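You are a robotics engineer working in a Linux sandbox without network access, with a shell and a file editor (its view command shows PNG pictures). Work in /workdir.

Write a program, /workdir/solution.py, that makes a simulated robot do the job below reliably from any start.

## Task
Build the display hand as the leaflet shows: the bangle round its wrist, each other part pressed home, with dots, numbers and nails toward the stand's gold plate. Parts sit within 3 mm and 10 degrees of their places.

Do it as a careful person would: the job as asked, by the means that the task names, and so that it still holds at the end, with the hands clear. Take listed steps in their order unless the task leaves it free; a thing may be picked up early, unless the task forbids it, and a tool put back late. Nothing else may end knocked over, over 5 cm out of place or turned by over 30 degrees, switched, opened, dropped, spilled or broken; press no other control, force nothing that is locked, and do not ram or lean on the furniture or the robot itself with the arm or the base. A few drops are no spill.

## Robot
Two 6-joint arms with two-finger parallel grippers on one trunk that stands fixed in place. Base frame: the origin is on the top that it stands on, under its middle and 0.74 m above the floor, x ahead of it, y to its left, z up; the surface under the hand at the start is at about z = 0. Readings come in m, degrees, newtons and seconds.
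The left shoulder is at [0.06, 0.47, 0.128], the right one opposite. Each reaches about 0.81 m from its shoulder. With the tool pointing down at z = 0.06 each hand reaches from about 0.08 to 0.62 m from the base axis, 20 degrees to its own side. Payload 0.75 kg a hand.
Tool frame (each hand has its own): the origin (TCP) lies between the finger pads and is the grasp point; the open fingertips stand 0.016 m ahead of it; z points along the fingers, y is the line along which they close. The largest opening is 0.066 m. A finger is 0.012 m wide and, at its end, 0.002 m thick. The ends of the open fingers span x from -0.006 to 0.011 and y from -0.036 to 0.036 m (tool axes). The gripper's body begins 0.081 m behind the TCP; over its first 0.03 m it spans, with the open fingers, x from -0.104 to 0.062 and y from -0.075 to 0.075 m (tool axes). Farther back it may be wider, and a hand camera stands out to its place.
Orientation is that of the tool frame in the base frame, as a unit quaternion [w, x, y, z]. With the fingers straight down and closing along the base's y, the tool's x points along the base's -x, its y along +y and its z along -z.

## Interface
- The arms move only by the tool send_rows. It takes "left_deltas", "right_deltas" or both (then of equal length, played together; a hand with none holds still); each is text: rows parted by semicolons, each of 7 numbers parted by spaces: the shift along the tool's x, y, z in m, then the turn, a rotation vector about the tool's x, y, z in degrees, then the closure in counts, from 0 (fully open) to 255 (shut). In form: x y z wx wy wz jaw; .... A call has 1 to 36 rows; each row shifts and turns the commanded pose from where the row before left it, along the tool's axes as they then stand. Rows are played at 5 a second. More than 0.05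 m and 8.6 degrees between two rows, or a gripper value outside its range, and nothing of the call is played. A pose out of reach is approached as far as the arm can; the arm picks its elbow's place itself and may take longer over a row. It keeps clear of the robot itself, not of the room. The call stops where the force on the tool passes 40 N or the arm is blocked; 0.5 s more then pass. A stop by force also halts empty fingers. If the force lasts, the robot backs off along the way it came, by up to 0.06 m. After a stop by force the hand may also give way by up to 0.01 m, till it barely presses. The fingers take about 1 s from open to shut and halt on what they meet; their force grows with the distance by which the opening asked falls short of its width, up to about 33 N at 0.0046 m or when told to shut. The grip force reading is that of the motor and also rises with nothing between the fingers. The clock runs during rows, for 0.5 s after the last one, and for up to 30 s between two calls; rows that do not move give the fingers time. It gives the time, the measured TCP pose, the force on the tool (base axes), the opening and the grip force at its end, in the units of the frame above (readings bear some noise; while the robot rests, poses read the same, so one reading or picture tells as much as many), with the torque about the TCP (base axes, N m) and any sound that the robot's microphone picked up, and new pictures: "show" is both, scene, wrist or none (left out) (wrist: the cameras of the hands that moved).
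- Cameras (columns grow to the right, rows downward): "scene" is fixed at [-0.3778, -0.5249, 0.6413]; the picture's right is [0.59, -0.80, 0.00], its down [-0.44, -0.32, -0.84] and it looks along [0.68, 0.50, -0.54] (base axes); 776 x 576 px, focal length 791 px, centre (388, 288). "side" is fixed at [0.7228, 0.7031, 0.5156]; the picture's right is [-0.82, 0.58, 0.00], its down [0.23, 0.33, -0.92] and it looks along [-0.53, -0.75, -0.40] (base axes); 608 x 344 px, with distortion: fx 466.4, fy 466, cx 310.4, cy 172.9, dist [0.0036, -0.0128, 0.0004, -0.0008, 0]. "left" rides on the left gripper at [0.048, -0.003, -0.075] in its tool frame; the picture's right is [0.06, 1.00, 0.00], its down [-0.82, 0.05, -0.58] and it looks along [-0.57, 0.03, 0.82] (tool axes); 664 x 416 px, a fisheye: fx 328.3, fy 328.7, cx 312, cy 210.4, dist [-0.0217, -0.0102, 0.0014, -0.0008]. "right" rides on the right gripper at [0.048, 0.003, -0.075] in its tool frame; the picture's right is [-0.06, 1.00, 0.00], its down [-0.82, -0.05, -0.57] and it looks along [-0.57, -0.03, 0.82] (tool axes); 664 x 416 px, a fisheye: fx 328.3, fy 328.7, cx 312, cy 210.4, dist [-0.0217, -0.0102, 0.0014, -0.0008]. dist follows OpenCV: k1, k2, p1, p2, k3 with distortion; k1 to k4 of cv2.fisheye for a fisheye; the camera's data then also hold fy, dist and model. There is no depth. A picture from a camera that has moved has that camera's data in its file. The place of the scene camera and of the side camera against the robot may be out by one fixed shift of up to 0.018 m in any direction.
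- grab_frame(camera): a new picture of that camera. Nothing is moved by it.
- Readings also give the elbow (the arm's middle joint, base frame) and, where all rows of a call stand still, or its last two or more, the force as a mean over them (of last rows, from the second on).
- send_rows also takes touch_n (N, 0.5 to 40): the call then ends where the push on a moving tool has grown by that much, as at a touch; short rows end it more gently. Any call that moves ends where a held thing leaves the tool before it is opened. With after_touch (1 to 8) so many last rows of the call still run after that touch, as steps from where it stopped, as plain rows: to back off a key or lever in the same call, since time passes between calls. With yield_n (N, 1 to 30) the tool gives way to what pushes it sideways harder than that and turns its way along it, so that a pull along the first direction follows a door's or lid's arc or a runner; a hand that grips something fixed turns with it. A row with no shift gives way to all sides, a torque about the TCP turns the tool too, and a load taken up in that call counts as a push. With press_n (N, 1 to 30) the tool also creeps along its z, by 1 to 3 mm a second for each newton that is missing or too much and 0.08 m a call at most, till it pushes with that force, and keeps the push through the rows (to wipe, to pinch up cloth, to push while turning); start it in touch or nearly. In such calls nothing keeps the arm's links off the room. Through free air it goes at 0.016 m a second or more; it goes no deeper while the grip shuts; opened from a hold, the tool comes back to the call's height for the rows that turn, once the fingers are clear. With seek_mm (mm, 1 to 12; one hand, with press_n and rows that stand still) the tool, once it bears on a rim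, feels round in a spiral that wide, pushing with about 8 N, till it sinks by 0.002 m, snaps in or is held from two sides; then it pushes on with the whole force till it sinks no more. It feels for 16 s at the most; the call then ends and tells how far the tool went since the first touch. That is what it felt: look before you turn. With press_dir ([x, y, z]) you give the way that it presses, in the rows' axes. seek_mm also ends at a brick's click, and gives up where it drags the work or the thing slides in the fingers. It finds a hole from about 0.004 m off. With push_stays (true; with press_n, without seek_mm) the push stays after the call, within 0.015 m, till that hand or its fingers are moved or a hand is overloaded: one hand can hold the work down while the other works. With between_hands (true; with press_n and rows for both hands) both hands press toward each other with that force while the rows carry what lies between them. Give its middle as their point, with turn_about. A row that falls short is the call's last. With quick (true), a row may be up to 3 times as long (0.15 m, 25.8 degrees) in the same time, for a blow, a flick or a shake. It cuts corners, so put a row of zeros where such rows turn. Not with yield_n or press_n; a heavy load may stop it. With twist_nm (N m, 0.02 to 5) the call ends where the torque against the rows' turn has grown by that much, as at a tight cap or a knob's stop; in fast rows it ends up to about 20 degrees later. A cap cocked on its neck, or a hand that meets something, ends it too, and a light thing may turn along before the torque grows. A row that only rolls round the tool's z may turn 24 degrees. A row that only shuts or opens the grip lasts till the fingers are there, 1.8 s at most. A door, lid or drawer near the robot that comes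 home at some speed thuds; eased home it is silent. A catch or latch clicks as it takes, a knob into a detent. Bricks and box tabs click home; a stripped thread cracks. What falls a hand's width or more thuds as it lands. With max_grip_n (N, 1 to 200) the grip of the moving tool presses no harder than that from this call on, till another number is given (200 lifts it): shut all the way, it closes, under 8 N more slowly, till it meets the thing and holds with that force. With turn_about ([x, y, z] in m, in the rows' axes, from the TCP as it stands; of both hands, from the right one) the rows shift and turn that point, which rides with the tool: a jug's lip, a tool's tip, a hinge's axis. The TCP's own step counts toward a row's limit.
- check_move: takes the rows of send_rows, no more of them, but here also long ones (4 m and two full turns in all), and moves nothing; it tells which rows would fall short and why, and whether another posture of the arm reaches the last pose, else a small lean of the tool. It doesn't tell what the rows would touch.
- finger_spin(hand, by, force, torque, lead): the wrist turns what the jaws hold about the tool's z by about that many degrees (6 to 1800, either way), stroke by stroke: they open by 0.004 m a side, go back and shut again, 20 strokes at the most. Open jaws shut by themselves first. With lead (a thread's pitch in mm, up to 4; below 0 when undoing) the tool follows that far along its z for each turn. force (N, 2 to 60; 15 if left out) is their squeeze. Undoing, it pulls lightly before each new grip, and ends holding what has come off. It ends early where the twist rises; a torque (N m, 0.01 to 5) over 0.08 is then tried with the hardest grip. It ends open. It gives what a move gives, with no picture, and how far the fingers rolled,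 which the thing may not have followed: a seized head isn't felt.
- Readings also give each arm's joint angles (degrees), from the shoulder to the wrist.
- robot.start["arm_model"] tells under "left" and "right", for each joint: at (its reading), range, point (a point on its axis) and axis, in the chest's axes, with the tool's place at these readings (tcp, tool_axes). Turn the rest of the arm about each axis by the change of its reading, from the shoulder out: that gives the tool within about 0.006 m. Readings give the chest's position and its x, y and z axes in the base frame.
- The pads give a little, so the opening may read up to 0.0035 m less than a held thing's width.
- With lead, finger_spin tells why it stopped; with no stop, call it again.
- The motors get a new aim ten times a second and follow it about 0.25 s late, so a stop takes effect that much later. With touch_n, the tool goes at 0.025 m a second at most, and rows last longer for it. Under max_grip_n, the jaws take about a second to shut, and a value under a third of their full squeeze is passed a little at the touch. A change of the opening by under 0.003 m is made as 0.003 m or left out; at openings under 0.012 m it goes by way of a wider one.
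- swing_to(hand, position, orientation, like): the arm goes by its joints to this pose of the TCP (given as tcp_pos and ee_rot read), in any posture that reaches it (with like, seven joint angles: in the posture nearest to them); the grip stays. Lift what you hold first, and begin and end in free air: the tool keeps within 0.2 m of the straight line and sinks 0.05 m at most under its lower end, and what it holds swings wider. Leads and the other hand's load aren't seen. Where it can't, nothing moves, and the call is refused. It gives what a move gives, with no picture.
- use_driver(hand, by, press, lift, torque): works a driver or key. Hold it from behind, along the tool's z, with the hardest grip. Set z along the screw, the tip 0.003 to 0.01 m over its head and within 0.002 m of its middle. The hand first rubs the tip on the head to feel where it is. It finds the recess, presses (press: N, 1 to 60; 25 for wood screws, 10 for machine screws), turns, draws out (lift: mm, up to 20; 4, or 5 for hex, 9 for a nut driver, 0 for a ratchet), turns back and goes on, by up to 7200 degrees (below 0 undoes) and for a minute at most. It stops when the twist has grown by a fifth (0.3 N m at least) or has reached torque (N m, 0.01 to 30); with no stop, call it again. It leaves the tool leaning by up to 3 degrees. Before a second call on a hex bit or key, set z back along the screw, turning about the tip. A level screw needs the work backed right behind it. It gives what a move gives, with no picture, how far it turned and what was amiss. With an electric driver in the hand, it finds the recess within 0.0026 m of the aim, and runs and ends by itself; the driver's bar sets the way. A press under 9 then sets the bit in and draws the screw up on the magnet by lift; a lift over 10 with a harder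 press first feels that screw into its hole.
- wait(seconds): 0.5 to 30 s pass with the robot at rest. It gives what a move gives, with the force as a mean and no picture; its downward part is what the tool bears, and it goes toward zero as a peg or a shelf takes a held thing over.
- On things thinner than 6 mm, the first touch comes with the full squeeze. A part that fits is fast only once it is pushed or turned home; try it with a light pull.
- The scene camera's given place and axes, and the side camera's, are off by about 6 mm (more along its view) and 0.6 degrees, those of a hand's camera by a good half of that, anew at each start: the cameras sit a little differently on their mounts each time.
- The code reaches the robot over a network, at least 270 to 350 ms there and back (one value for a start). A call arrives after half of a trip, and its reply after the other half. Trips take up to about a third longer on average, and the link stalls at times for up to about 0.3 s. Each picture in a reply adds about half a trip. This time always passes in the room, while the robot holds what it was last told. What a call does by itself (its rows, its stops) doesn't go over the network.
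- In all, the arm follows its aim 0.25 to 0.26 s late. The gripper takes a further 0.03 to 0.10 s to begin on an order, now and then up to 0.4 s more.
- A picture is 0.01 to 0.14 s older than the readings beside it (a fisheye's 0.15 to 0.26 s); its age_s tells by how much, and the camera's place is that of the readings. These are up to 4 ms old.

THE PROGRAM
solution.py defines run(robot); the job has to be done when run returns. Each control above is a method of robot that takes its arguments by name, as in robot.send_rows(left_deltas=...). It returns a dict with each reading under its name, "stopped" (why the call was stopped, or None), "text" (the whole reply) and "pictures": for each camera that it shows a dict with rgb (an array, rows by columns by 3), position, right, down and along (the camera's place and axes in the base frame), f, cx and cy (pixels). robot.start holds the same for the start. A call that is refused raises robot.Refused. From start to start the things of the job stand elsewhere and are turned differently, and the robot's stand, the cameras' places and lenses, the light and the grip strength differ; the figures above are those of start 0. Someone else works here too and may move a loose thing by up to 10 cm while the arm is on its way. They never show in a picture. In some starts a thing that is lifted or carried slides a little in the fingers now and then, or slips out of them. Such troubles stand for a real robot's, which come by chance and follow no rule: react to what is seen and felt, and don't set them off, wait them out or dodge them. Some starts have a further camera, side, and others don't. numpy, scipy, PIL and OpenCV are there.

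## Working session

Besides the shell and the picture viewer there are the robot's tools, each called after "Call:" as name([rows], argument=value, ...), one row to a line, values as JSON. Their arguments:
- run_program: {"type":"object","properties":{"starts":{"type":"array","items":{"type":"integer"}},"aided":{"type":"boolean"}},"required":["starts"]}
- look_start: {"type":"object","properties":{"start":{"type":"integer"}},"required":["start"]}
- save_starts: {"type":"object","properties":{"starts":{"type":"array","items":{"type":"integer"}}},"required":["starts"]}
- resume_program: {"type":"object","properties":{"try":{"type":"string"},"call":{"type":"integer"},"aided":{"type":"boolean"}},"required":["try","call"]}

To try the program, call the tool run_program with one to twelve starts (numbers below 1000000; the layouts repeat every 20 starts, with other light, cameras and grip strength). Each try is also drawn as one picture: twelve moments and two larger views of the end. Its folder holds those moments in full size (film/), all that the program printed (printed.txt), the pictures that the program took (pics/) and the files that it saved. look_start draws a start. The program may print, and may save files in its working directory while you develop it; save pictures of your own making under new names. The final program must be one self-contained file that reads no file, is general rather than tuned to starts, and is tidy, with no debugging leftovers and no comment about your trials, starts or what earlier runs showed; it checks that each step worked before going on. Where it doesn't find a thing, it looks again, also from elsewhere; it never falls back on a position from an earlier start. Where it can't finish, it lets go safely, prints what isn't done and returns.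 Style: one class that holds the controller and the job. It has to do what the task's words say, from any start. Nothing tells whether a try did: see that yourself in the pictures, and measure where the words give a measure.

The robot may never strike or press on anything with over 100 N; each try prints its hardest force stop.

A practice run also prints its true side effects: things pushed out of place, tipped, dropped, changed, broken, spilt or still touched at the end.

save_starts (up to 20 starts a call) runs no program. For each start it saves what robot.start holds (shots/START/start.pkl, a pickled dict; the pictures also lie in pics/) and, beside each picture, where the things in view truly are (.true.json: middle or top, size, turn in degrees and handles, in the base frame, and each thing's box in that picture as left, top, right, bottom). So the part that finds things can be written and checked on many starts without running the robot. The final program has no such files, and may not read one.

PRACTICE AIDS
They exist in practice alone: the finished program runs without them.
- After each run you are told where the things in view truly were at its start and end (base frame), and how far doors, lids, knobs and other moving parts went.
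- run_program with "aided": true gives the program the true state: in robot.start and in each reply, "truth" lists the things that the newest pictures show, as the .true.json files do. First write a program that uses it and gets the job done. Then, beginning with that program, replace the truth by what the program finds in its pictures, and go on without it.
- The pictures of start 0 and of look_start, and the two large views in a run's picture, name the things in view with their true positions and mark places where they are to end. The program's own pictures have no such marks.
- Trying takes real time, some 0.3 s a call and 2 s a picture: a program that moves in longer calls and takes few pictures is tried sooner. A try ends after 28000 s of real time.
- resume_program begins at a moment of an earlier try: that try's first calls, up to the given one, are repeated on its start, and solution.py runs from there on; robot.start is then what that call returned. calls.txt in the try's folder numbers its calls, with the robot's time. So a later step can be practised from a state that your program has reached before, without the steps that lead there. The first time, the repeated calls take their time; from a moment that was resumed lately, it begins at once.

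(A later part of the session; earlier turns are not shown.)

```bash
cd /workdir && ls runs/003_start3 runs/003_start3/pics && cut -c1-330 runs/003_start3/printed.txt | head -110
```

```text
runs/003_start3:
calls.txt
film
film.png
pics
printed.txt
solution.py

runs/003_start3/pics:
000_left.json
000_left.png
000_right.json
000_right.png
000_scene.json
000_scene.png
000_side.json
000_side.png
064_right.json
064_right.png
065_right.json
065_right.png
067_right.json
067_right.png
068_right.json
068_right.png
069_right.json
069_right.png
070_right.json
070_right.png
072_right.json
072_right.png
/workdir/runs/003_start3 ['.link', 'solution.py', 'printed.txt', 'pics'] True
['Refused', 'start']
[0.3996, -0.3824, 0.2599]
[0 0 0 0 0 0] 1 -> 0.9 [0.3996, -0.3824, 0.2599] [-0.008, 0.0, 1.0, -0.003] [1.2, 0.1, 0.9] [14.5, -0.7, 0.0, 84.8, -0.1, 96.9, 14.4] 0.0659 None 0.8
[0 0 0 0 0 0] 1 -> 2.0 [0.3996, -0.3824, 0.2599] [-0.008, 0.0, 1.0, -0.003] [1.0, 0.5, 0.2] [14.5, -0.7, 0.0, 84.8, -0.1, 96.9, 14.4] 0.0659 None 0.79
time: 2.0
left_tcp_pos: [0.35, 0.0416, 0.2138]
left_ee_rot: [-0.004, 0.003, 1.0, 0.007]
left_wrist_force: [3.2, -5.9, 4.3]
left_mean force: [3.81, -5.52, 3.55]
left_torque: [0.14, 0.2, -0.03]
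left_width: 0.0659
left_finger_force: 0.1
left_joint angles: [55.9, 38.6, 0.0, 34.3, -0.1, 108.0, 55.6]
left_elbow: [0.191, 0.276, 0.3249]
right_tcp_pos: [0.3996, -0.3824, 0.2599]
right_ee_rot: [-0.008, 0.0, 1.0, -0.003]
right_wrist_force: [1.0, 0.5, 0.2]
right_mean force: [1.17, 0.66, 0.74]
right_torque: [-0.07, 0.05, -0.02]
right_width: 0.0659
right_finger_force: 0.0
right_joint angles: [14.5, -0.7, 0.0, 84.8, -0.1, 96.9, 14.4]
right_elbow: [0.1139, -0.4558, 0.4293]
right joints allow a turn about the tool's z of: [160.0, -190.0]
chest position: [-0.0001, 0.0002, 0.1279]
chest axes: [[1.0, 0.0, 0.0], [0.0, 1.0, 0.0], [0.0, 0.0, 1.0]]
{'stopped': <class 'NoneType'>, 'text': <class 'str'>, 'time': <class 'float'>, 'left_tcp_pos': <class 'list'>, 'left_ee_rot': <class 'list'>, 'left_wrist_force': <class 'list'>, 'left_mean force': <class 'list'>, 'left_torque': <class 'list'>, 'left_width': <class 'float'>, 'left_finger_force': <class 'float'>, 'left_joint angl
[0.09 0.   0.06 0.   0.   0.  ] 3 -> 3.5 [0.3115, -0.3833, 0.2022] [-0.008, -0.001, 1.0, -0.004] [5.4, 2.0, 2.0] [19.1, -16.7, 0.0, 112.5, -0.1, 85.2, 19.0] 0.0659 None 1.24
[0 0 0 0 0 0] 1 -> 4.5 [0.3108, -0.3833, 0.2009] [-0.008, 0.0, 1.0, -0.004] [4.5, 2.3, 2.5] [19.1, -16.8, 0.0, 112.8, -0.1, 85.0, 19.0] 0.0659 None 0.82
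[0 0 0 0 0 0] 1 -> 5.6 [0.3108, -0.3833, 0.2009] [-0.008, 0.0, 1.0, -0.004] [5.4, 1.8, 2.3] [19.1, -16.8, 0.0, 112.8, -0.1, 85.0, 19.0] 0.0659 None 0.79
[0.001 0.    0.    0.    0.    0.   ] 1 -> 6.7 [0.3102, -0.3828, 0.2008] [-0.008, 0.0, 1.0, -0.004] [6.0, 1.6, 2.3] [19.2, -16.8, 0.0, 112.9, -0.1, 85.0, 19.2] 0.0659 None 1.18
[0.001 0.    0.    0.    0.    0.   ] 1 -> 7.8 [0.3094, -0.3826, 0.2015] [-0.007, 0.0, 1.0, -0.003] [5.4, 2.2, 1.8] [19.3, -17.1, 0.0, 113.0, -0.1, 84.9, 19.3] 0.0659 None 0.79
[0.001 0.    0.    0.    0.    0.   ] 1 -> 8.8 [0.3082, -0.3828, 0.201] [-0.007, 0.0, 1.0, -0.003] [5.6, 1.6, 2.1] [19.4, -17.2, 0.0, 113.2, -0.1, 84.9, 19.4] 0.0659 None 0.79
[0.001 0.    0.    0.    0.    0.   ] 1 -> 9.9 [0.3072, -0.383, 0.2015] [-0.006, 0.0, 1.0, -0.003] [5.6, 1.0, 1.4] [19.4, -17.5, 0.0, 113.4, -0.1, 84.9, 19.4] 0.0659 None 0.76
[0.001 0.    0.    0.    0.    0.   ] 1 -> 10.9 [0.3066, -0.3828, 0.2013] [-0.006, 0.0, 1.0, -0.003] [6.1, 1.0, 1.7] [19.5, -17.6, 0.0, 113.5, -0.1, 84.9, 19.4] 0.0659 None 0.81
[0.001 0.    0.    0.    0.    0.   ] 1 -> 12.0 [0.3054, -0.3829, 0.2013] [-0.006, 0.0, 1.0, -0.003] [6.1, 1.3, 3.0] [19.6, -17.8, 0.0, 113.8, -0.1, 84.9, 19.5] 0.0659 None 1.02
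[0.001 0.    0.    0.    0.    0.   ] 1 -> 13.0 [0.3043, -0.383, 0.2012] [-0.006, 0.0, 1.0, -0.003] [5.9, 1.5, 2.7] [19.6, -18.0, 0.0, 113.9, -0.1, 84.9, 19.6] 0.0659 None 0.81
[0.001 0.    0.    0.    0.    0.   ] 1 -> 14.2 [0.3036, -0.3829, 0.201] [-0.006, 0.0, 1.0, -0.003] [4.7, 1.3, 2.8] [19.7, -18.2, 0.0, 114.1, -0.1, 84.9, 19.7] 0.0659 None 0.85
[-0.001  0.     0.     0.     0.     0.   ] 1 -> 15.2 [0.3036, -0.3829, 0.2011] [-0.006, 0.0, 1.0, -0.003] [4.6, 1.3, 2.9] [19.7, -18.2, 0.0, 114.1, -0.1, 84.9, 19.7] 0.0659 None 0.78
[-0.001  0.     0.     0.     0.     0.   ] 1 -> 16.3 [0.3036, -0.3829, 0.2011] [-0.006, 0.0, 1.0, -0.003] [3.9, 1.2, 3.1] [19.7, -18.2, 0.0, 114.1, -0.1, 84.9, 19.7] 0.0659 None 0.82
[-0.001  0.     0.     0.     0.     0.   ] 1 -> 17.4 [0.3036, -0.3829, 0.2011] [-0.006, 0.0, 1.0, -0.003] [1.0, 0.8, 1.0] [19.7, -18.2, 0.0, 114.1, -0.1, 84.9, 19.7] 0.0659 None 1.03
[-0.001  0.     0.     0.     0.     0.   ] 1 -> 18.5 [0.3036, -0.3829, 0.2011] [-0.006, 0.0, 1.0, -0.003] [-1.0, -0.3, -2.2] [19.7, -18.2, 0.0, 114.1, -0.1, 84.9, 19.7] 0.0659 None 0.81
[-0.001  0.     0.     0.     0.     0.   ] 1 -> 19.5 [0.3037, -0.383, 0.2011] [-0.006, -0.001, 1.0, -0.003] [-2.6, 0.5, -1.8] [19.7, -18.2, 0.0, 114.1, -0.1, 84.9, 19.5] 0.0659 None 0.77
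[-0.001  0.     0.     0.     0.     0.   ] 1 -> 20.6 [0.304, -0.3836, 0.2009] [-0.007, -0.001, 1.0, -0.002] [-4.1, -1.4, -3.1] [19.6, -18.1, 0.0, 114.1, -0.1, 84.9, 19.4] 0.0659 None 0.77
[-0.001  0.     0.     0.     0.     0.   ] 1 -> 21.7 [0.3045, -0.3835, 0.2005] [-0.008, -0.001, 1.0, -0.004] [-5.6, -1.0, -2.0] [19.5, -17.9, 0.0, 113.9, -0.1, 84.9, 19.3] 0.0659 None 0.83
[-0.001  0.     0.     0.     0.     0.   ] 1 -> 22.7 [0.3049, -0.3835, 0.2003] [-0.008, -0.001, 1.0, -0.004] [-4.7, -1.1, -2.1] [19.5, -17.8, 0.0, 113.9, -0.1, 84.9, 19.3] 0.0659 None 1.02
[0.    0.001 0.    0.    0.    0.   ] 1 -> 23.7 [0.3057, -0.3836, 0.2002] [-0.009, -0.001, 1.0, -0.004] [-3.8, -2.0, -3.0] [19.4, -17.6, 0.0, 113.8, -0.1, 84.9, 19.3] 0.0659 None 0.77
[0.    0.001 0.    0.    0.    0.   ] 1 -> 24.8 [0.3059, -0.3835, 0.2001] [-0.009, 0.0, 1.0, -0.003] [-4.8, -1.6, -3.5] [19.5, -17.6, 0.0, 113.8, -0.1, 84.9, 19.4] 0.0659 None 0.76
[0.    0.001 0.    0.    0.    0.   ] 1 -> 25.8 [0.3063, -0.3822, 0.2002] [-0.008, 0.0, 1.0, -0.003] [-4.1, -2.7, -3.4] [19.7, -17.5, 0.0, 113.6, -0.1, 84.9, 19.6] 0.0659 None 0.8
[0.    0.001 0.    0.    0.    0.   ] 1 -> 26.9 [0.3061, -0.3815, 0.2002] [-0.008, 0.0, 1.0, -0.003] [-3.9, -2.7, -1.9] [19.8, -17.5, 0.0, 113.6, 0.0, 84.9, 19.8] 0.0659 None 0.79
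[0.    0.001 0.    0.    0.    0.   ] 1 -> 27.9 [0.3057, -0.3805, 0.2] [-0.008, 0.0, 1.0, -0.003] [-4.2, -2.4, -2.9] [20.0, -17.4, 0.0, 113.6, 0.0, 84.9, 20.0] 0.0659 None 0.97
[0.    0.001 0.    0.    0.    0.   ] 1 -> 29.0 [0.3059, -0.3793, 0.1996] [-0.009, 0.0, 1.0, -0.003] [-4.3, -3.1, -2.0] [20.3, -17.3, 0.0, 113.5, 0.0, 84.9, 20.3] 0.0659 None 0.81
[0.    0.001 0.    0.    0.    0.   ] 1 -> 30.0 [0.3058, -0.3781, 0.2001] [-0.008, 0.0, 1.0, -0.003] [-3.8, -2.4, -3.3] [20.5, -17.3, 0.0, 113.5, 0.0, 84.9, 20.5] 0.0659 None 0.79
[0.    0.001 0.    0.    0.    0.   ] 1 -> 31.1 [0.3056, -0.3772, 0.1997] [-0.009, 0.0, 1.0, -0.003] [-3.8, -1.2, -2.9] [20.7, -17.2, 0.0, 113.4, 0.0, 84.9, 20.7] 0.0659 None 0.8
[ 0.    -0.001  0.     0.     0.     0.   ] 1 -> 32.2 [0.3061, -0.377, 0.1994] [-0.009, 0.0, 1.0, -0.004] [-4.7, -2.4, -2.1] [20.7, -17.1, 0.0, 113.4, 0.0, 84.8, 20.7] 0.0659 None 0.88
[ 0.    -0.001  0.     0.     0.     0.   ] 1 -> 33.2 [0.3062, -0.3768, 0.1995] [-0.009, 0.0, 1.0, -0.003] [-2.7, -1.6, -2.7] [20.7, -17.1, 0.0, 113.4, 0.0, 84.8, 20.7] 0.0659 None 1.21
[ 0.    -0.001  0.     0.     0.     0.   ] 1 -> 34.3 [0.3066, -0.3779, 0.1999] [-0.009, -0.001, 1.0, -0.004] [-2.4, -0.8, -2.5] [20.5, -17.1, 0.0, 113.4, 0.0, 84.8, 20.4] 0.0659 None 0.8
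[ 0.    -0.001  0.     0.     0.     0.   ] 1 -> 35.4 [0.3069, -0.3788, 0.1997] [-0.009, -0.001, 1.0, -0.004] [-1.2, -0.4, -1.9] [20.3, -17.1, 0.0, 113.4, 0.0, 84.8, 20.2] 0.0659 None 0.8
[ 0.    -0.001  0.     0.     0.     0.   ] 1 -> 36.5 [0.3073, -0.3797, 0.1996] [-0.009, -0.001, 1.0, -0.004] [-1.8, -0.2, -2.4] [20.1, -17.1, 0.0, 113.4, 0.0, 84.8, 19.9] 0.0659 None 0.86
[ 0.    -0.001  0.     0.     0.     0.   ] 1 -> 37.6 [0.3074, -0.3798, 0.1996] [-0.009, -0.001, 1.0, -0.004] [-1.0, 1.0, -1.7] [20.0, -17.1, 0.0, 113.4, -0.1, 84.8, 19.9] 0.0659 None 0.8
[ 0.    -0.001  0.     0.     0.     0.   ] 1 -> 38.6 [0.3079, -0.3812, 0.1996] [-0.009, -0.001, 1.0, -0.004] [-0.2, 0.5, -1.9] [19.7, -17.1, 0.0, 113.4, -0.1, 84.8, 19.6] 0.0659 None 0.94
[ 0.    -0.001  0.     0.     0.     0.   ] 1 -> 39.7 [0.3081, -0.3817, 0.1995] [-0.009, -0.001, 1.0, -0.004] [-0.3, 0.0, -0.6] [19.6, -17.1, 0.0, 113.4, -0.1, 84.8, 19.4] 0.0659 None 0.77
[0.    0.    0.001 0.    0.    0.   ] 1 -> 40.7 [0.3083, -0.3825, 0.1995] [-0.009, -0.001, 1.0, -0.004] [1.1, 1.1, 0.4] [19.5, -17.1, 0.0, 113.4, -0.1, 84.8, 19.3] 0.0659 None 0.77
[0.    0.    0.001 0.    0.    0.   ] 1 -> 41.8 [0.3088, -0.3823, 0.1997] [-0.007, -0.001, 1.0, -0.004] [2.3, 2.2, 1.7] [19.5, -17.1, 0.0, 113.4, -0.1, 84.6, 19.3] 0.0659 None 0.76
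[0.    0.    0.001 0.    0.    0.   ] 1 -> 42.8 [0.3093, -0.3821, 0.1995] [-0.006, -0.001, 1.0, -0.003] [3.8, 1.8, 2.4] [19.5, -17.1, 0.0, 113.4, -0.1, 84.4, 19.3] 0.0659 None 0.75
[0.    0.    0.001 0.    0.    0.   ] 1 -> 43.8 [0.3099, -0.382, 0.1989] [-0.004, -0.001, 1.0, -0.003] [3.1, 2.1, 2.9] [19.5, -17.1, 0.0, 113.5, -0.1, 84.2, 19.3] 0.0659 None 1.01
[0.    0.    0.001 0.    0.    0.   ] 1 -> 44.9 [0.3095, -0.3824, 0.1978] [-0.005, -0.001, 1.0, -0.003] [3.6, 1.2, 3.3] [19.4, -17.1, 0.0, 113.7, -0.1, 84.1, 19.2] 0.0659 None 0.75
[0.    0.    0.001 0.    0.    0.   ] 1 -> 45.9 [0.3095, -0.3825, 0.1967] [-0.005, -0.001, 1.0, -0.003] [3.4, 1.5, 3.6] [19.4, -17.1, 0.0, 113.9, -0.1, 83.8, 19.2] 0.0659 None 0.72
[0.    0.    0.001 0.    0.    0.   ] 1 -> 47.0 [0.3095, -0.3824, 0.1961] [-0.005, -0.001, 1.0, -0.003] [4.2, 1.1, 2.4] [19.4, -17.1, 0.0, 114.0, -0.1, 83.7, 19.2] 0.0659 None 0.74
[0.    0.    0.001 0.    0.    0.   ] 1 -> 48.0 [0.3094, -0.3823, 0.1953] [-0.005, -0.001, 1.0, -0.003] [3.8, 0.3, 2.3] [19.4, -17.1, 0.0, 114.2, -0.1, 83.6, 19.2] 0.0659 None 0.74
[ 0.     0.    -0.001  0.     0.     0.   ] 1 -> 49.1 [0.3094, -0.3823, 0.1953] [-0.005, -0.001, 1.0, -0.003] [2.0, 0.3, 0.9] [19.4, -17.1, 0.0, 114.2, -0.1, 83.6, 19.2] 0.0659 None 1.02
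[ 0.     0.    -0.001  0.     0.     0.   ] 1 -> 50.2 [0.3094, -0.3823, 0.1953] [-0.005, -0.001, 1.0, -0.003] [1.1, -0.7, -1.2] [19.4, -17.1, 0.0, 114.2, -0.1, 83.6, 19.2] 0.0659 None 0.75
[ 0.     0.    -0.001  0.     0.     0.   ] 1 -> 51.2 [0.309, -0.3824, 0.1953] [-0.006, -0.001, 1.0, -0.003] [0.8, -0.3, -2.0] [19.4, -17.1, 0.0, 114.2, -0.1, 83.7, 19.2] 0.0659 None 0.76
[ 0.     0.    -0.001  0.     0.     0.   ] 1 -> 52.3 [0.3085, -0.3828, 0.1956] [-0.008, -0.001, 1.0, -0.003] [-0.1, -0.1, -2.6] [19.4, -17.1, 0.0, 114.2, -0.1, 83.9, 19.2] 0.0659 None 0.74
[ 0.     0.    -0.001  0.     0.     0.   ] 1 -> 53.3 [0.3077, -0.3829, 0.1953] [-0.009, -0.001, 1.0, -0.003] [-1.9, 0.1, -3.0] [19.4, -17.1, 0.0, 114.2, -0.1, 84.0, 19.2] 0.0659 None 0.74
[ 0.     0.    -0.001  0.     0.     0.   ] 1 -> 54.4 [0.3072, -0.3831, 0.1954] [-0.01, -0.001, 1.0, -0.004] [-2.4, -0.3, -4.4] [19.4, -17.1, 0.0, 114.2, -0.1, 84.2, 19.2] 0.0659 None 0.99
[ 0.     0.    -0.001  0.     0.     0.   ] 1 -> 55.4 [0.3076, -0.3832, 0.1966] [-0.01, -0.001, 1.0, -0.004] [-0.5, -0.7, -3.7] [19.4, -17.1, 0.0, 113.9, -0.1, 84.4, 19.2] 0.0659 None 0.77
[ 0.     0.    -0.001  0.     0.     0.   ] 1 -> 56.5 [0.3074, -0.3833, 0.1967] [-0.01, -0.001, 1.0, -0.004] [-0.8, 0.4, -3.7] [19.4, -17.1, 0.0, 113.9, -0.1, 84.5, 19.2] 0.0659 None 0.74
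[0 0 0 0 0 0] 1 -> 58.0 [0.3072, -0.3832, 0.1991] [-0.011, -0.001, 1.0, -0.004] [-3.5, -1.9, -3.5] [19.4, -17.1, 0.0, 113.5, -0.1, 85.0, 19.2] 0.04 None 1.9
[0 0 0 0 0 0] 1 -> 59.5 [0.3076, -0.3829, 0.199] [-0.011, -0.001, 1.0, -0.004] [0.5, 0.1, -0.5] [19.4, -17.1, 0.0, 113.5, 0.0, 84.9, 19.2] 0.027 None 1.75
[0 0 0 0 0 0] 1 -> 60.9 [0.3076, -0.3829, 0.1991] [-0.011, -0.001, 1.0, -0.004] [-1.1, 0.5, -1.3] [19.4, -17.1, 0.0, 113.5, 0.0, 84.9, 19.2] 0.014 None 1.79
[0 0 0 0 0 0] 1 -> 62.3 [0.3076, -0.3829, 0.1991] [-0.011, -0.001, 1.0, -0.004] [-1.0, -0.5, -2.4] [19.4, -17.1, 0.0, 113.5, 0.0, 84.9, 19.2] 0.0061 None 1.71
[0 0 0 0 0 0] 1 -> 63.7 [0.3076, -0.3829, 0.1991] [-0.011, -0.001, 1.0, -0.004] [-1.0, -0.7, -1.8] [19.4, -17.1, 0.0, 113.5, 0.0, 84.9, 19.2] 0.0 None 1.7
[0 0 0 0 0 0] 1 -> 65.8 [0.3076, -0.3829, 0.1991] [-0.011, -0.001, 1.0, -0.004] [-1.4, -0.4, -1.7] [19.4, -17.1, 0.0, 113.5, 0.0, 84.9, 19.2] 0.0655 None 2.18
time: 65.8
left_tcp_pos: [0.35, 0.0416, 0.2137]
left_ee_rot: [-0.004, 0.003, 1.0, 0.007]
left_wrist_force: [4.1, -5.0, 3.6]
left_mean force: [3.73, -5.39, 3.44]
left_torque: [0.12, 0.17, -0.01]
left_width: 0.0659
left_finger_force: 0.0
left_joint angles: [55.9, 38.6, 0.0, 34.4, -0.1, 108.0, 55.6]
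left_elbow: [0.191, 0.276, 0.3249]
right_tcp_pos: [0.3076, -0.3829, 0.1991]
right_ee_rot: [-0.011, -0.001, 1.0, -0.004]
right_wrist_force: [-1.4, -0.4, -1.7]
right_mean force: [-0.87, -0.47, -2.15]
right_torque: [0.03, -0.08, 0.01]
right_width: 0.0655
right_finger_force: 0.2
right_joint angles: [19.4, -17.1, 0.0, 113.5, 0.0, 84.9, 19.2]
right_elbow: [0.031, -0.4801, 0.432]
right joints allow a turn about the tool's z of: [150.0, -190.0]
chest position: [-0.0001, 0.0002, 0.1279]
chest axes: [[1.0, 0.0, 0.0], [0.0, 1.0, 0.0], [0.0, 0.0, 1.0]]
dict_keys(['stopped', 'text', 'taken', 'truth', 'pictures'])
{'stopped': None, 'text': 'right hand would fall short: row 1 (row 1: the arm would meet the other arm; short by 0.139 m and 0.0 degrees; no clear posture reaches the last pose from here)', 'right hand would fall short': 'row 1 (row 1: the arm would meet the other arm; short by 0.139 m and 0.0 degrees; no clear posture reaches t
```

```bash
cd /workdir && cat > dev.py <<'EOF'
import numpy as np, pickle, time, os
from scipy.spatial.transform import Rotation as Rot
def rv(v): return Rot.from_rotvec(v).as_matrix()
def lg(R): return Rot.from_matrix(R).as_rotvec()
def Rz(d): return rv([0,0,np.radians(d)])
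def Ry(d): return rv([0,np.radians(d),0])
def Rx(d): return rv([np.radians(d),0,0])
DOWN=np.diag([-1.,1,-1])
def toolR(yaw,tilt=0,roll=0): return Rz(yaw)@Ry(-tilt)@Rx(roll)@DOWN
def pose(r,h):
    q=r[h+'_ee_rot']; return np.array(r[h+'_tcp_pos']),Rot.from_quat([q[1],q[2],q[3],q[0]]).as_matrix()
class Dev:
    def __init__(s,robot):
        s.robot=robot; s.r=robot.start; s.log=[]; s.cmd={h:pose(s.r,h) for h in('left','right')}
        s.jaw={h:int(round(255*(1-s.r[h+'_width']/0.066))) for h in s.cmd}; s.T={}; s.note(s.r)
    def note(s,r,tag=''):
        for t in r.get('truth',[]): s.T[t['name']]=t
        s.log.append(dict(r,tag=tag,cmd=dict(s.cmd)))
        if 'time' in r: s.r=r
    def save(s): pickle.dump(s.log,open('log.pkl','wb'))
    def rows(s,h,p,R,step=0.03,ang=8,hold=0):
        p0,R0=s.cmd[h]; w=lg(R0.T@R); p=np.array(p,float)
        n=int(max(1,np.ceil(np.linalg.norm(p-p0)/step),np.ceil(np.degrees(np.linalg.norm(w))/ang)))
        out=[np.r_[(R0@rv(w*i/n)).T@(p-p0)/n,np.degrees(w)/n] for i in range(n)]
        return out+[np.zeros(6)]*hold
    def go(s,h,p,R,step=0.03,ang=8,hold=1,tag='',quiet=False,**k):
        rs=s.rows(h,p,R,step,ang,hold)
        s.cmd[h]=(np.array(p,float),R)
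        while rs:
            a,rs=rs[:36],rs[36:]
            kk=dict(k)
            if rs: kk.pop('show',None)
            r=s.robot.send_rows(**{h+'_deltas':';'.join(' '.join('%.5f'%v for v in x)+' %d'%s.jaw[h] for x in a)},**kk)
        s.note(r,tag); pm,Rm=pose(r,h)
        if not quiet: print(tag,h,r['time'],'err',np.round((pm-p)*1000,1),np.round(np.degrees(lg(Rm@R.T)),1),'F',r[h+'_wrist_force'],'w',r[h+'_width'],r['stopped'])
        return r
    def grip(s,h,w,**k):
        s.jaw[h]=int(np.clip(round(255*(1-w/0.066)),0,255))
        return s.go(h,*s.cmd[h],hold=0,**k)
EOF
cat > solution.py <<'EOF'
import sys; sys.path.insert(0,'/workdir')
from dev import *
def run(robot):
    d=Dev(robot); T=d.T
    C=lambda n:np.array(T[n]['centre'])
    def view(h,tgt,yaw,tilt,back,tag):
        R=toolR(yaw,tilt)
        # target on the ray camera -> tcp (a little above), at distance back beyond the TCP
        u=np.array([-0.40,0,0.917]); cam=np.array([0.048,0,-0.075])
        p=np.array(tgt)-R@(cam+u*(0.089+back))
        p[2]=max(p[2],tgt[2]+0.02)
        d.go(h,p,R,show='wrist',tag=tag,hold=3)
    try:
        st=C('hand stand'); pa=C('palm piece'); wr=C('wrist piece'); ba=C('jade bangle'); li=C('little finger piece'); pu=C('purple nail tip')
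        h='left'
        view(h,st,0,0,0.14,'stand far')
        view(h,st,0,0,0.05,'stand near')
        view(h,st,-45,15,0.05,'stand near')
        view(h,st,-90,30,0.06,'stand near')
        view(h,st,-90,0,0.16,'stand near')
        view(h,(pa+wr)/2,-60,0,0.17,'tray far')
        view(h,(pa+wr)/2,0,0,0.17,'tray far')
        view(h,wr+[0,0,0.02],0,0,0.05,'wrist')
        view(h,wr+[0,0,0.02],-45,15,0.06,'wrist')
        view(h,wr+[0,0,0.02],-90,25,0.07,'wrist')
        view(h,ba,-90,0,0.09,'bangle')
        view(h,pa+[0,0,0.04],-90,0,0.05,'palm')
        view(h,pa+[0,0,0.04],-86,-15,0.05,'palm')
        view(h,pa+[0,0,0.04],-45,0,0.05,'palm')
        view(h,pa+[0,0,0.04],0,0,0.05,'palm')
        view(h,pa+[0,0,0.02],0,35,0.09,'palm')
        view(h,pa+[0,0,0.04],45,0,0.06,'palm')
        view(h,pa+[0,0,0.04],90,0,0.06,'palm')
        d.go(h,[0.3,0.35,0.22],toolR(0))
        h='right'
        view(h,(li+pu)/2,0,0,0.17,'ftray far')
        view(h,li+[0,0,0.02],0,0,0.07,'fingers')
        view(h,li+[0,0,0.02],0,35,0.09,'fingers')
        view(h,pu+[0,0,0.0],0,10,0.06,'nails')
        view(h,pu+[0,0,0.0],45,20,0.06,'nails')
        view(h,pu+[0,0,0.0],90,0,0.06,'nails')
        view(h,pu+[0,0,0.0],90,25,0.08,'nails')
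        view(h,(li+pu)/2,90,0,0.17,'ftray far')
        view(h,li+[0,0,0.02],90,0,0.08,'fingers')
        view(h,li+[0,0,0.02],60,20,0.09,'fingers')
        view(h,st,60,0,0.14,'stand')
        view(h,st,60,20,0.06,'stand')
    finally: d.save()
EOF
```

```text
(no output)
```

Call:
run_program(starts=[3], aided=true)

```text
start 3: the program ran to its end; ended at 85 s after 31 calls; force stops 0; side effects: none; picture: runs/004_start3/film.png
truly, at the start (base frame, m): hand stand middle [0.206, -0.018, 0.017], turned 3.0 degrees; jade bangle middle [0.213, 0.292, 0.01], turned -86.0 degrees; wrist piece middle [0.22, 0.193, 0.032], turned -86.0 degrees; palm piece middle [0.321, 0.251, 0.046], turned -86.0 degrees; thumb piece middle [0.324, -0.287, 0.031], turned -91.0 degrees; index finger piece middle [0.325, -0.176, 0.038], turned -91.0 degrees; middle finger piece middle [0.324, -0.324, 0.044], turned -91.0 degrees; ring finger piece middle [0.325, -0.213, 0.041], turned -91.0 degrees; little finger piece middle [0.324, -0.25, 0.033], turned -91.0 degrees; red nail tip middle [0.234, -0.213, 0.021], turned -91.0 degrees; pink nail tip middle [0.233, -0.324, 0.021], turned -91.0 degrees; gold nail tip middle [0.234, -0.176, 0.021], turned -91.0 degrees; purple nail tip middle [0.234, -0.25, 0.021], turned -91.0 degrees; teal nail tip middle [0.233, -0.287, 0.021], turned -91.0 degrees; white finger tray middle [0.274, -0.25, 0.009], turned -91.0 degrees; grey hand part tray middle [0.261, 0.248, 0.006], turned -86.0 degrees
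truly, at the end (base frame, m): hand stand middle [0.206, -0.018, 0.017], turned 3.0 degrees; jade bangle middle [0.213, 0.292, 0.01], turned -86.0 degrees; wrist piece middle [0.22, 0.193, 0.032], turned -86.0 degrees; palm piece middle [0.321, 0.251, 0.046], turned -86.0 degrees; thumb piece middle [0.324, -0.287, 0.031], turned -91.0 degrees; index finger piece middle [0.325, -0.176, 0.038], turned -91.0 degrees; middle finger piece middle [0.324, -0.324, 0.044], turned -91.0 degrees; ring finger piece middle [0.325, -0.213, 0.041], turned -91.0 degrees; little finger piece middle [0.324, -0.25, 0.033], turned -91.0 degrees; red nail tip middle [0.234, -0.213, 0.021], turned -91.0 degrees; pink nail tip middle [0.233, -0.324, 0.021], turned -91.0 degrees; gold nail tip middle [0.234, -0.176, 0.021], turned -91.0 degrees; purple nail tip middle [0.234, -0.25, 0.021], turned -91.0 degrees; teal nail tip middle [0.233, -0.287, 0.021], turned -91.0 degrees; white finger tray middle [0.274, -0.25, 0.009], turned -91.0 degrees; grey hand part tray middle [0.261, 0.248, 0.006], turned -86.0 degrees
 -8.0, -1.8] w 0.0659 None
stand near left 10.8 err [ 0.1 -0.4 -4.7] [ 0.6  0.  -0.2] F [3.3, -6.7, -1.6] w 0.0659 None
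stand near left 13.3 err [0.5 2.2 2.9] [-0.2 -0.5 -0.2] F [-1.8, 7.1, -2.1] w 0.0659 None
tray far left 16.7 err [ 1.  -1.7  0.2] [-0.6 -0.3 -0.2] F [3.1, -4.0, 1.0] w 0.0659 None
tray far left 19.9 err [-1.8  3.2  0.4] [ 0.   0.  -0.2] F [-0.8, 3.3, -0.9] w 0.0659 None
wrist left 22.3 err [1.3 0.4 6.1] [-0.6 -0.3  0.1] F [0.7, -1.1, 1.9] w 0.0659 None
wrist left 25.1 err [1.  0.5 0.7] [-0.  -0.1  0.6] F [2.6, -5.0, 0.1] w 0.0659 None
wrist left 27.9 err [ 0.8 -1.2  3.1] [-0.7 -0.5  0. ] F [0.4, -1.5, 0.0] w 0.0659 None
bangle left 30.4 err [-1.3  1.2 -1.5] [-0.2  0.1 -0. ] F [1.0, -0.9, -3.4] w 0.0659 None
palm left 33.0 err [-2.7  1.3  1. ] [-0.5 -0.2 -0.1] F [-4.1, 3.0, -1.7] w 0.0659 None
palm left 34.9 err [-1.8  1.4  1.5] [-0.5 -0.4 -0.1] F [-4.4, 5.9, -2.2] w 0.0659 None
palm left 37.7 err [ 0.2 -0.2 -1.4] [-0.   0.5 -0.2] F [4.4, -4.6, 0.7] w 0.0659 None
palm left 40.5 err [-0.4  2.2 -1.1] [ 0.   0.5 -0.2] F [2.5, -1.3, -1.5] w 0.0659 None
palm left 43.1 err [ 1.  -0.9  0.7] [-0.1 -0.1 -0.1] F [3.1, -3.8, -1.2] w 0.0659 None
palm left 46.3 err [-2.4  0.8  1.8] [-0.6 -0.1 -0.3] F [-4.6, 3.5, -1.1] w 0.0659 None
palm left 49.1 err [-2.4  0.5  2.2] [-0.6 -0.1 -0.5] F [-4.3, 3.0, -1.9] w 0.0659 None
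 left 52.7 err [ 0.3 -0.2 -2.2] [-0.5  0.5  0.2] F [2.1, -1.9, -1.3] w 0.0659 None
ftray far right 55.7 err [ 2.3  0.4 -0.9] [-0.6  0.1  0.2] F [3.4, 4.3, 2.3] w 0.0659 None
fingers right 58.1 err [-2.4 -1.6 -0.3] [-0.6  0.3  0.1] F [-5.1, -4.1, -0.3] w 0.0659 None
fingers right 60.7 err [ 1.6 -0.3 -1. ] [-0.7 -0.2 -0.1] F [1.6, 6.0, -1.1] w 0.0659 None
nails right 63.2 err [-1.3 -3.1 -1.3] [-0.2 -0.4  0.2] F [-3.4, -4.1, -1.9] w 0.0659 None
nails right 66.0 err [1.4 0.1 0.2] [-0.6 -0.7 -0.2] F [2.8, 6.1, 0.0] w 0.0659 None
nails right 69.0 err [ 0.1 -3.6 -1.5] [-0.6 -0.3 -0.3] F [-3.6, -3.1, -1.7] w 0.0659 None
nails right 71.4 err [1.3 0.2 0.2] [-0.2 -0.4  0.3] F [4.5, 2.7, 0.1] w 0.0659 None
ftray far right 73.9 err [-1.3 -1.9 -1. ] [-0.2 -0.2  0. ] F [-3.9, -2.8, -2.7] w 0.0659 None
fingers right 76.1 err [-3.2 -3.4 -0.7] [-0.4  0.1  0. ] F [-4.3, -3.4, -0.4] w 0.0659 None
fingers right 78.7 err [ 0.5  0.4 -0.4] [-0.4  0.1  0.1] F [3.4, 2.6, 0.2] w 0.0659 None
stand right 82.1 err [ 1.8 -2.9 -3.7] [-0.8 -0.9 -0.1] F [-1.5, -8.0, -1.6] w 0.0659 None
stand right 84.3 err [ 3.4 -1.8 -8.9] [-1.7 -0.5 -0.1] F [2.4, 7.8, -1.5] w 0.0659 None
```

```bash
cd /workdir && cat > mont.py <<'EOF'
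import sys,pickle,cv2,numpy as np
def load(run):
    import glob
    d=glob.glob(f'/workdir/runs/{int(run):03d}_*')[0]
    return pickle.load(open(d+'/log.pkl','rb'))
def pics(run):
    out=[]
    for i,r in enumerate(load(run)):
        for c,p in r.get('pictures',{}).items():
            out.append((i,c,p,r))
    return out
def grid(ims,cols,fn):
    H=max(i.shape[0] for i in ims);W=max(i.shape[1] for i in ims)
    ims=[np.pad(i,((0,H-i.shape[0]),(0,W-i.shape[1]),(0,0))) for i in ims]
    while len(ims)%cols: ims.append(np.zeros_like(ims[0]))
    cv2.imwrite(fn,np.vstack([np.hstack(ims[i:i+cols]) for i in range(0,len(ims),cols)]))
def lab(im,t):
    im=np.ascontiguousarray(im); cv2.putText(im,t,(4,im.shape[0]-6),0,0.5,(0,255,255),1,cv2.LINE_AA); return im
if __name__=='__main__':
    P=pics(sys.argv[1]); a,b=int(sys.argv[2]),int(sys.argv[3])
    grid([lab(p['rgb'][:,:,::-1].copy(),f"{i} {c} {r['tag']}") for i,c,p,r in P if a<=i<=b],3,'/workdir/v/m.png')
EOF
python3 mont.py 4 1 12 && cp v/m.png v/m1.png && python3 mont.py 4 13 25 && cp v/m.png v/m2.png;  python3 mont.py 4 26 31
```

```text
(no output)
```

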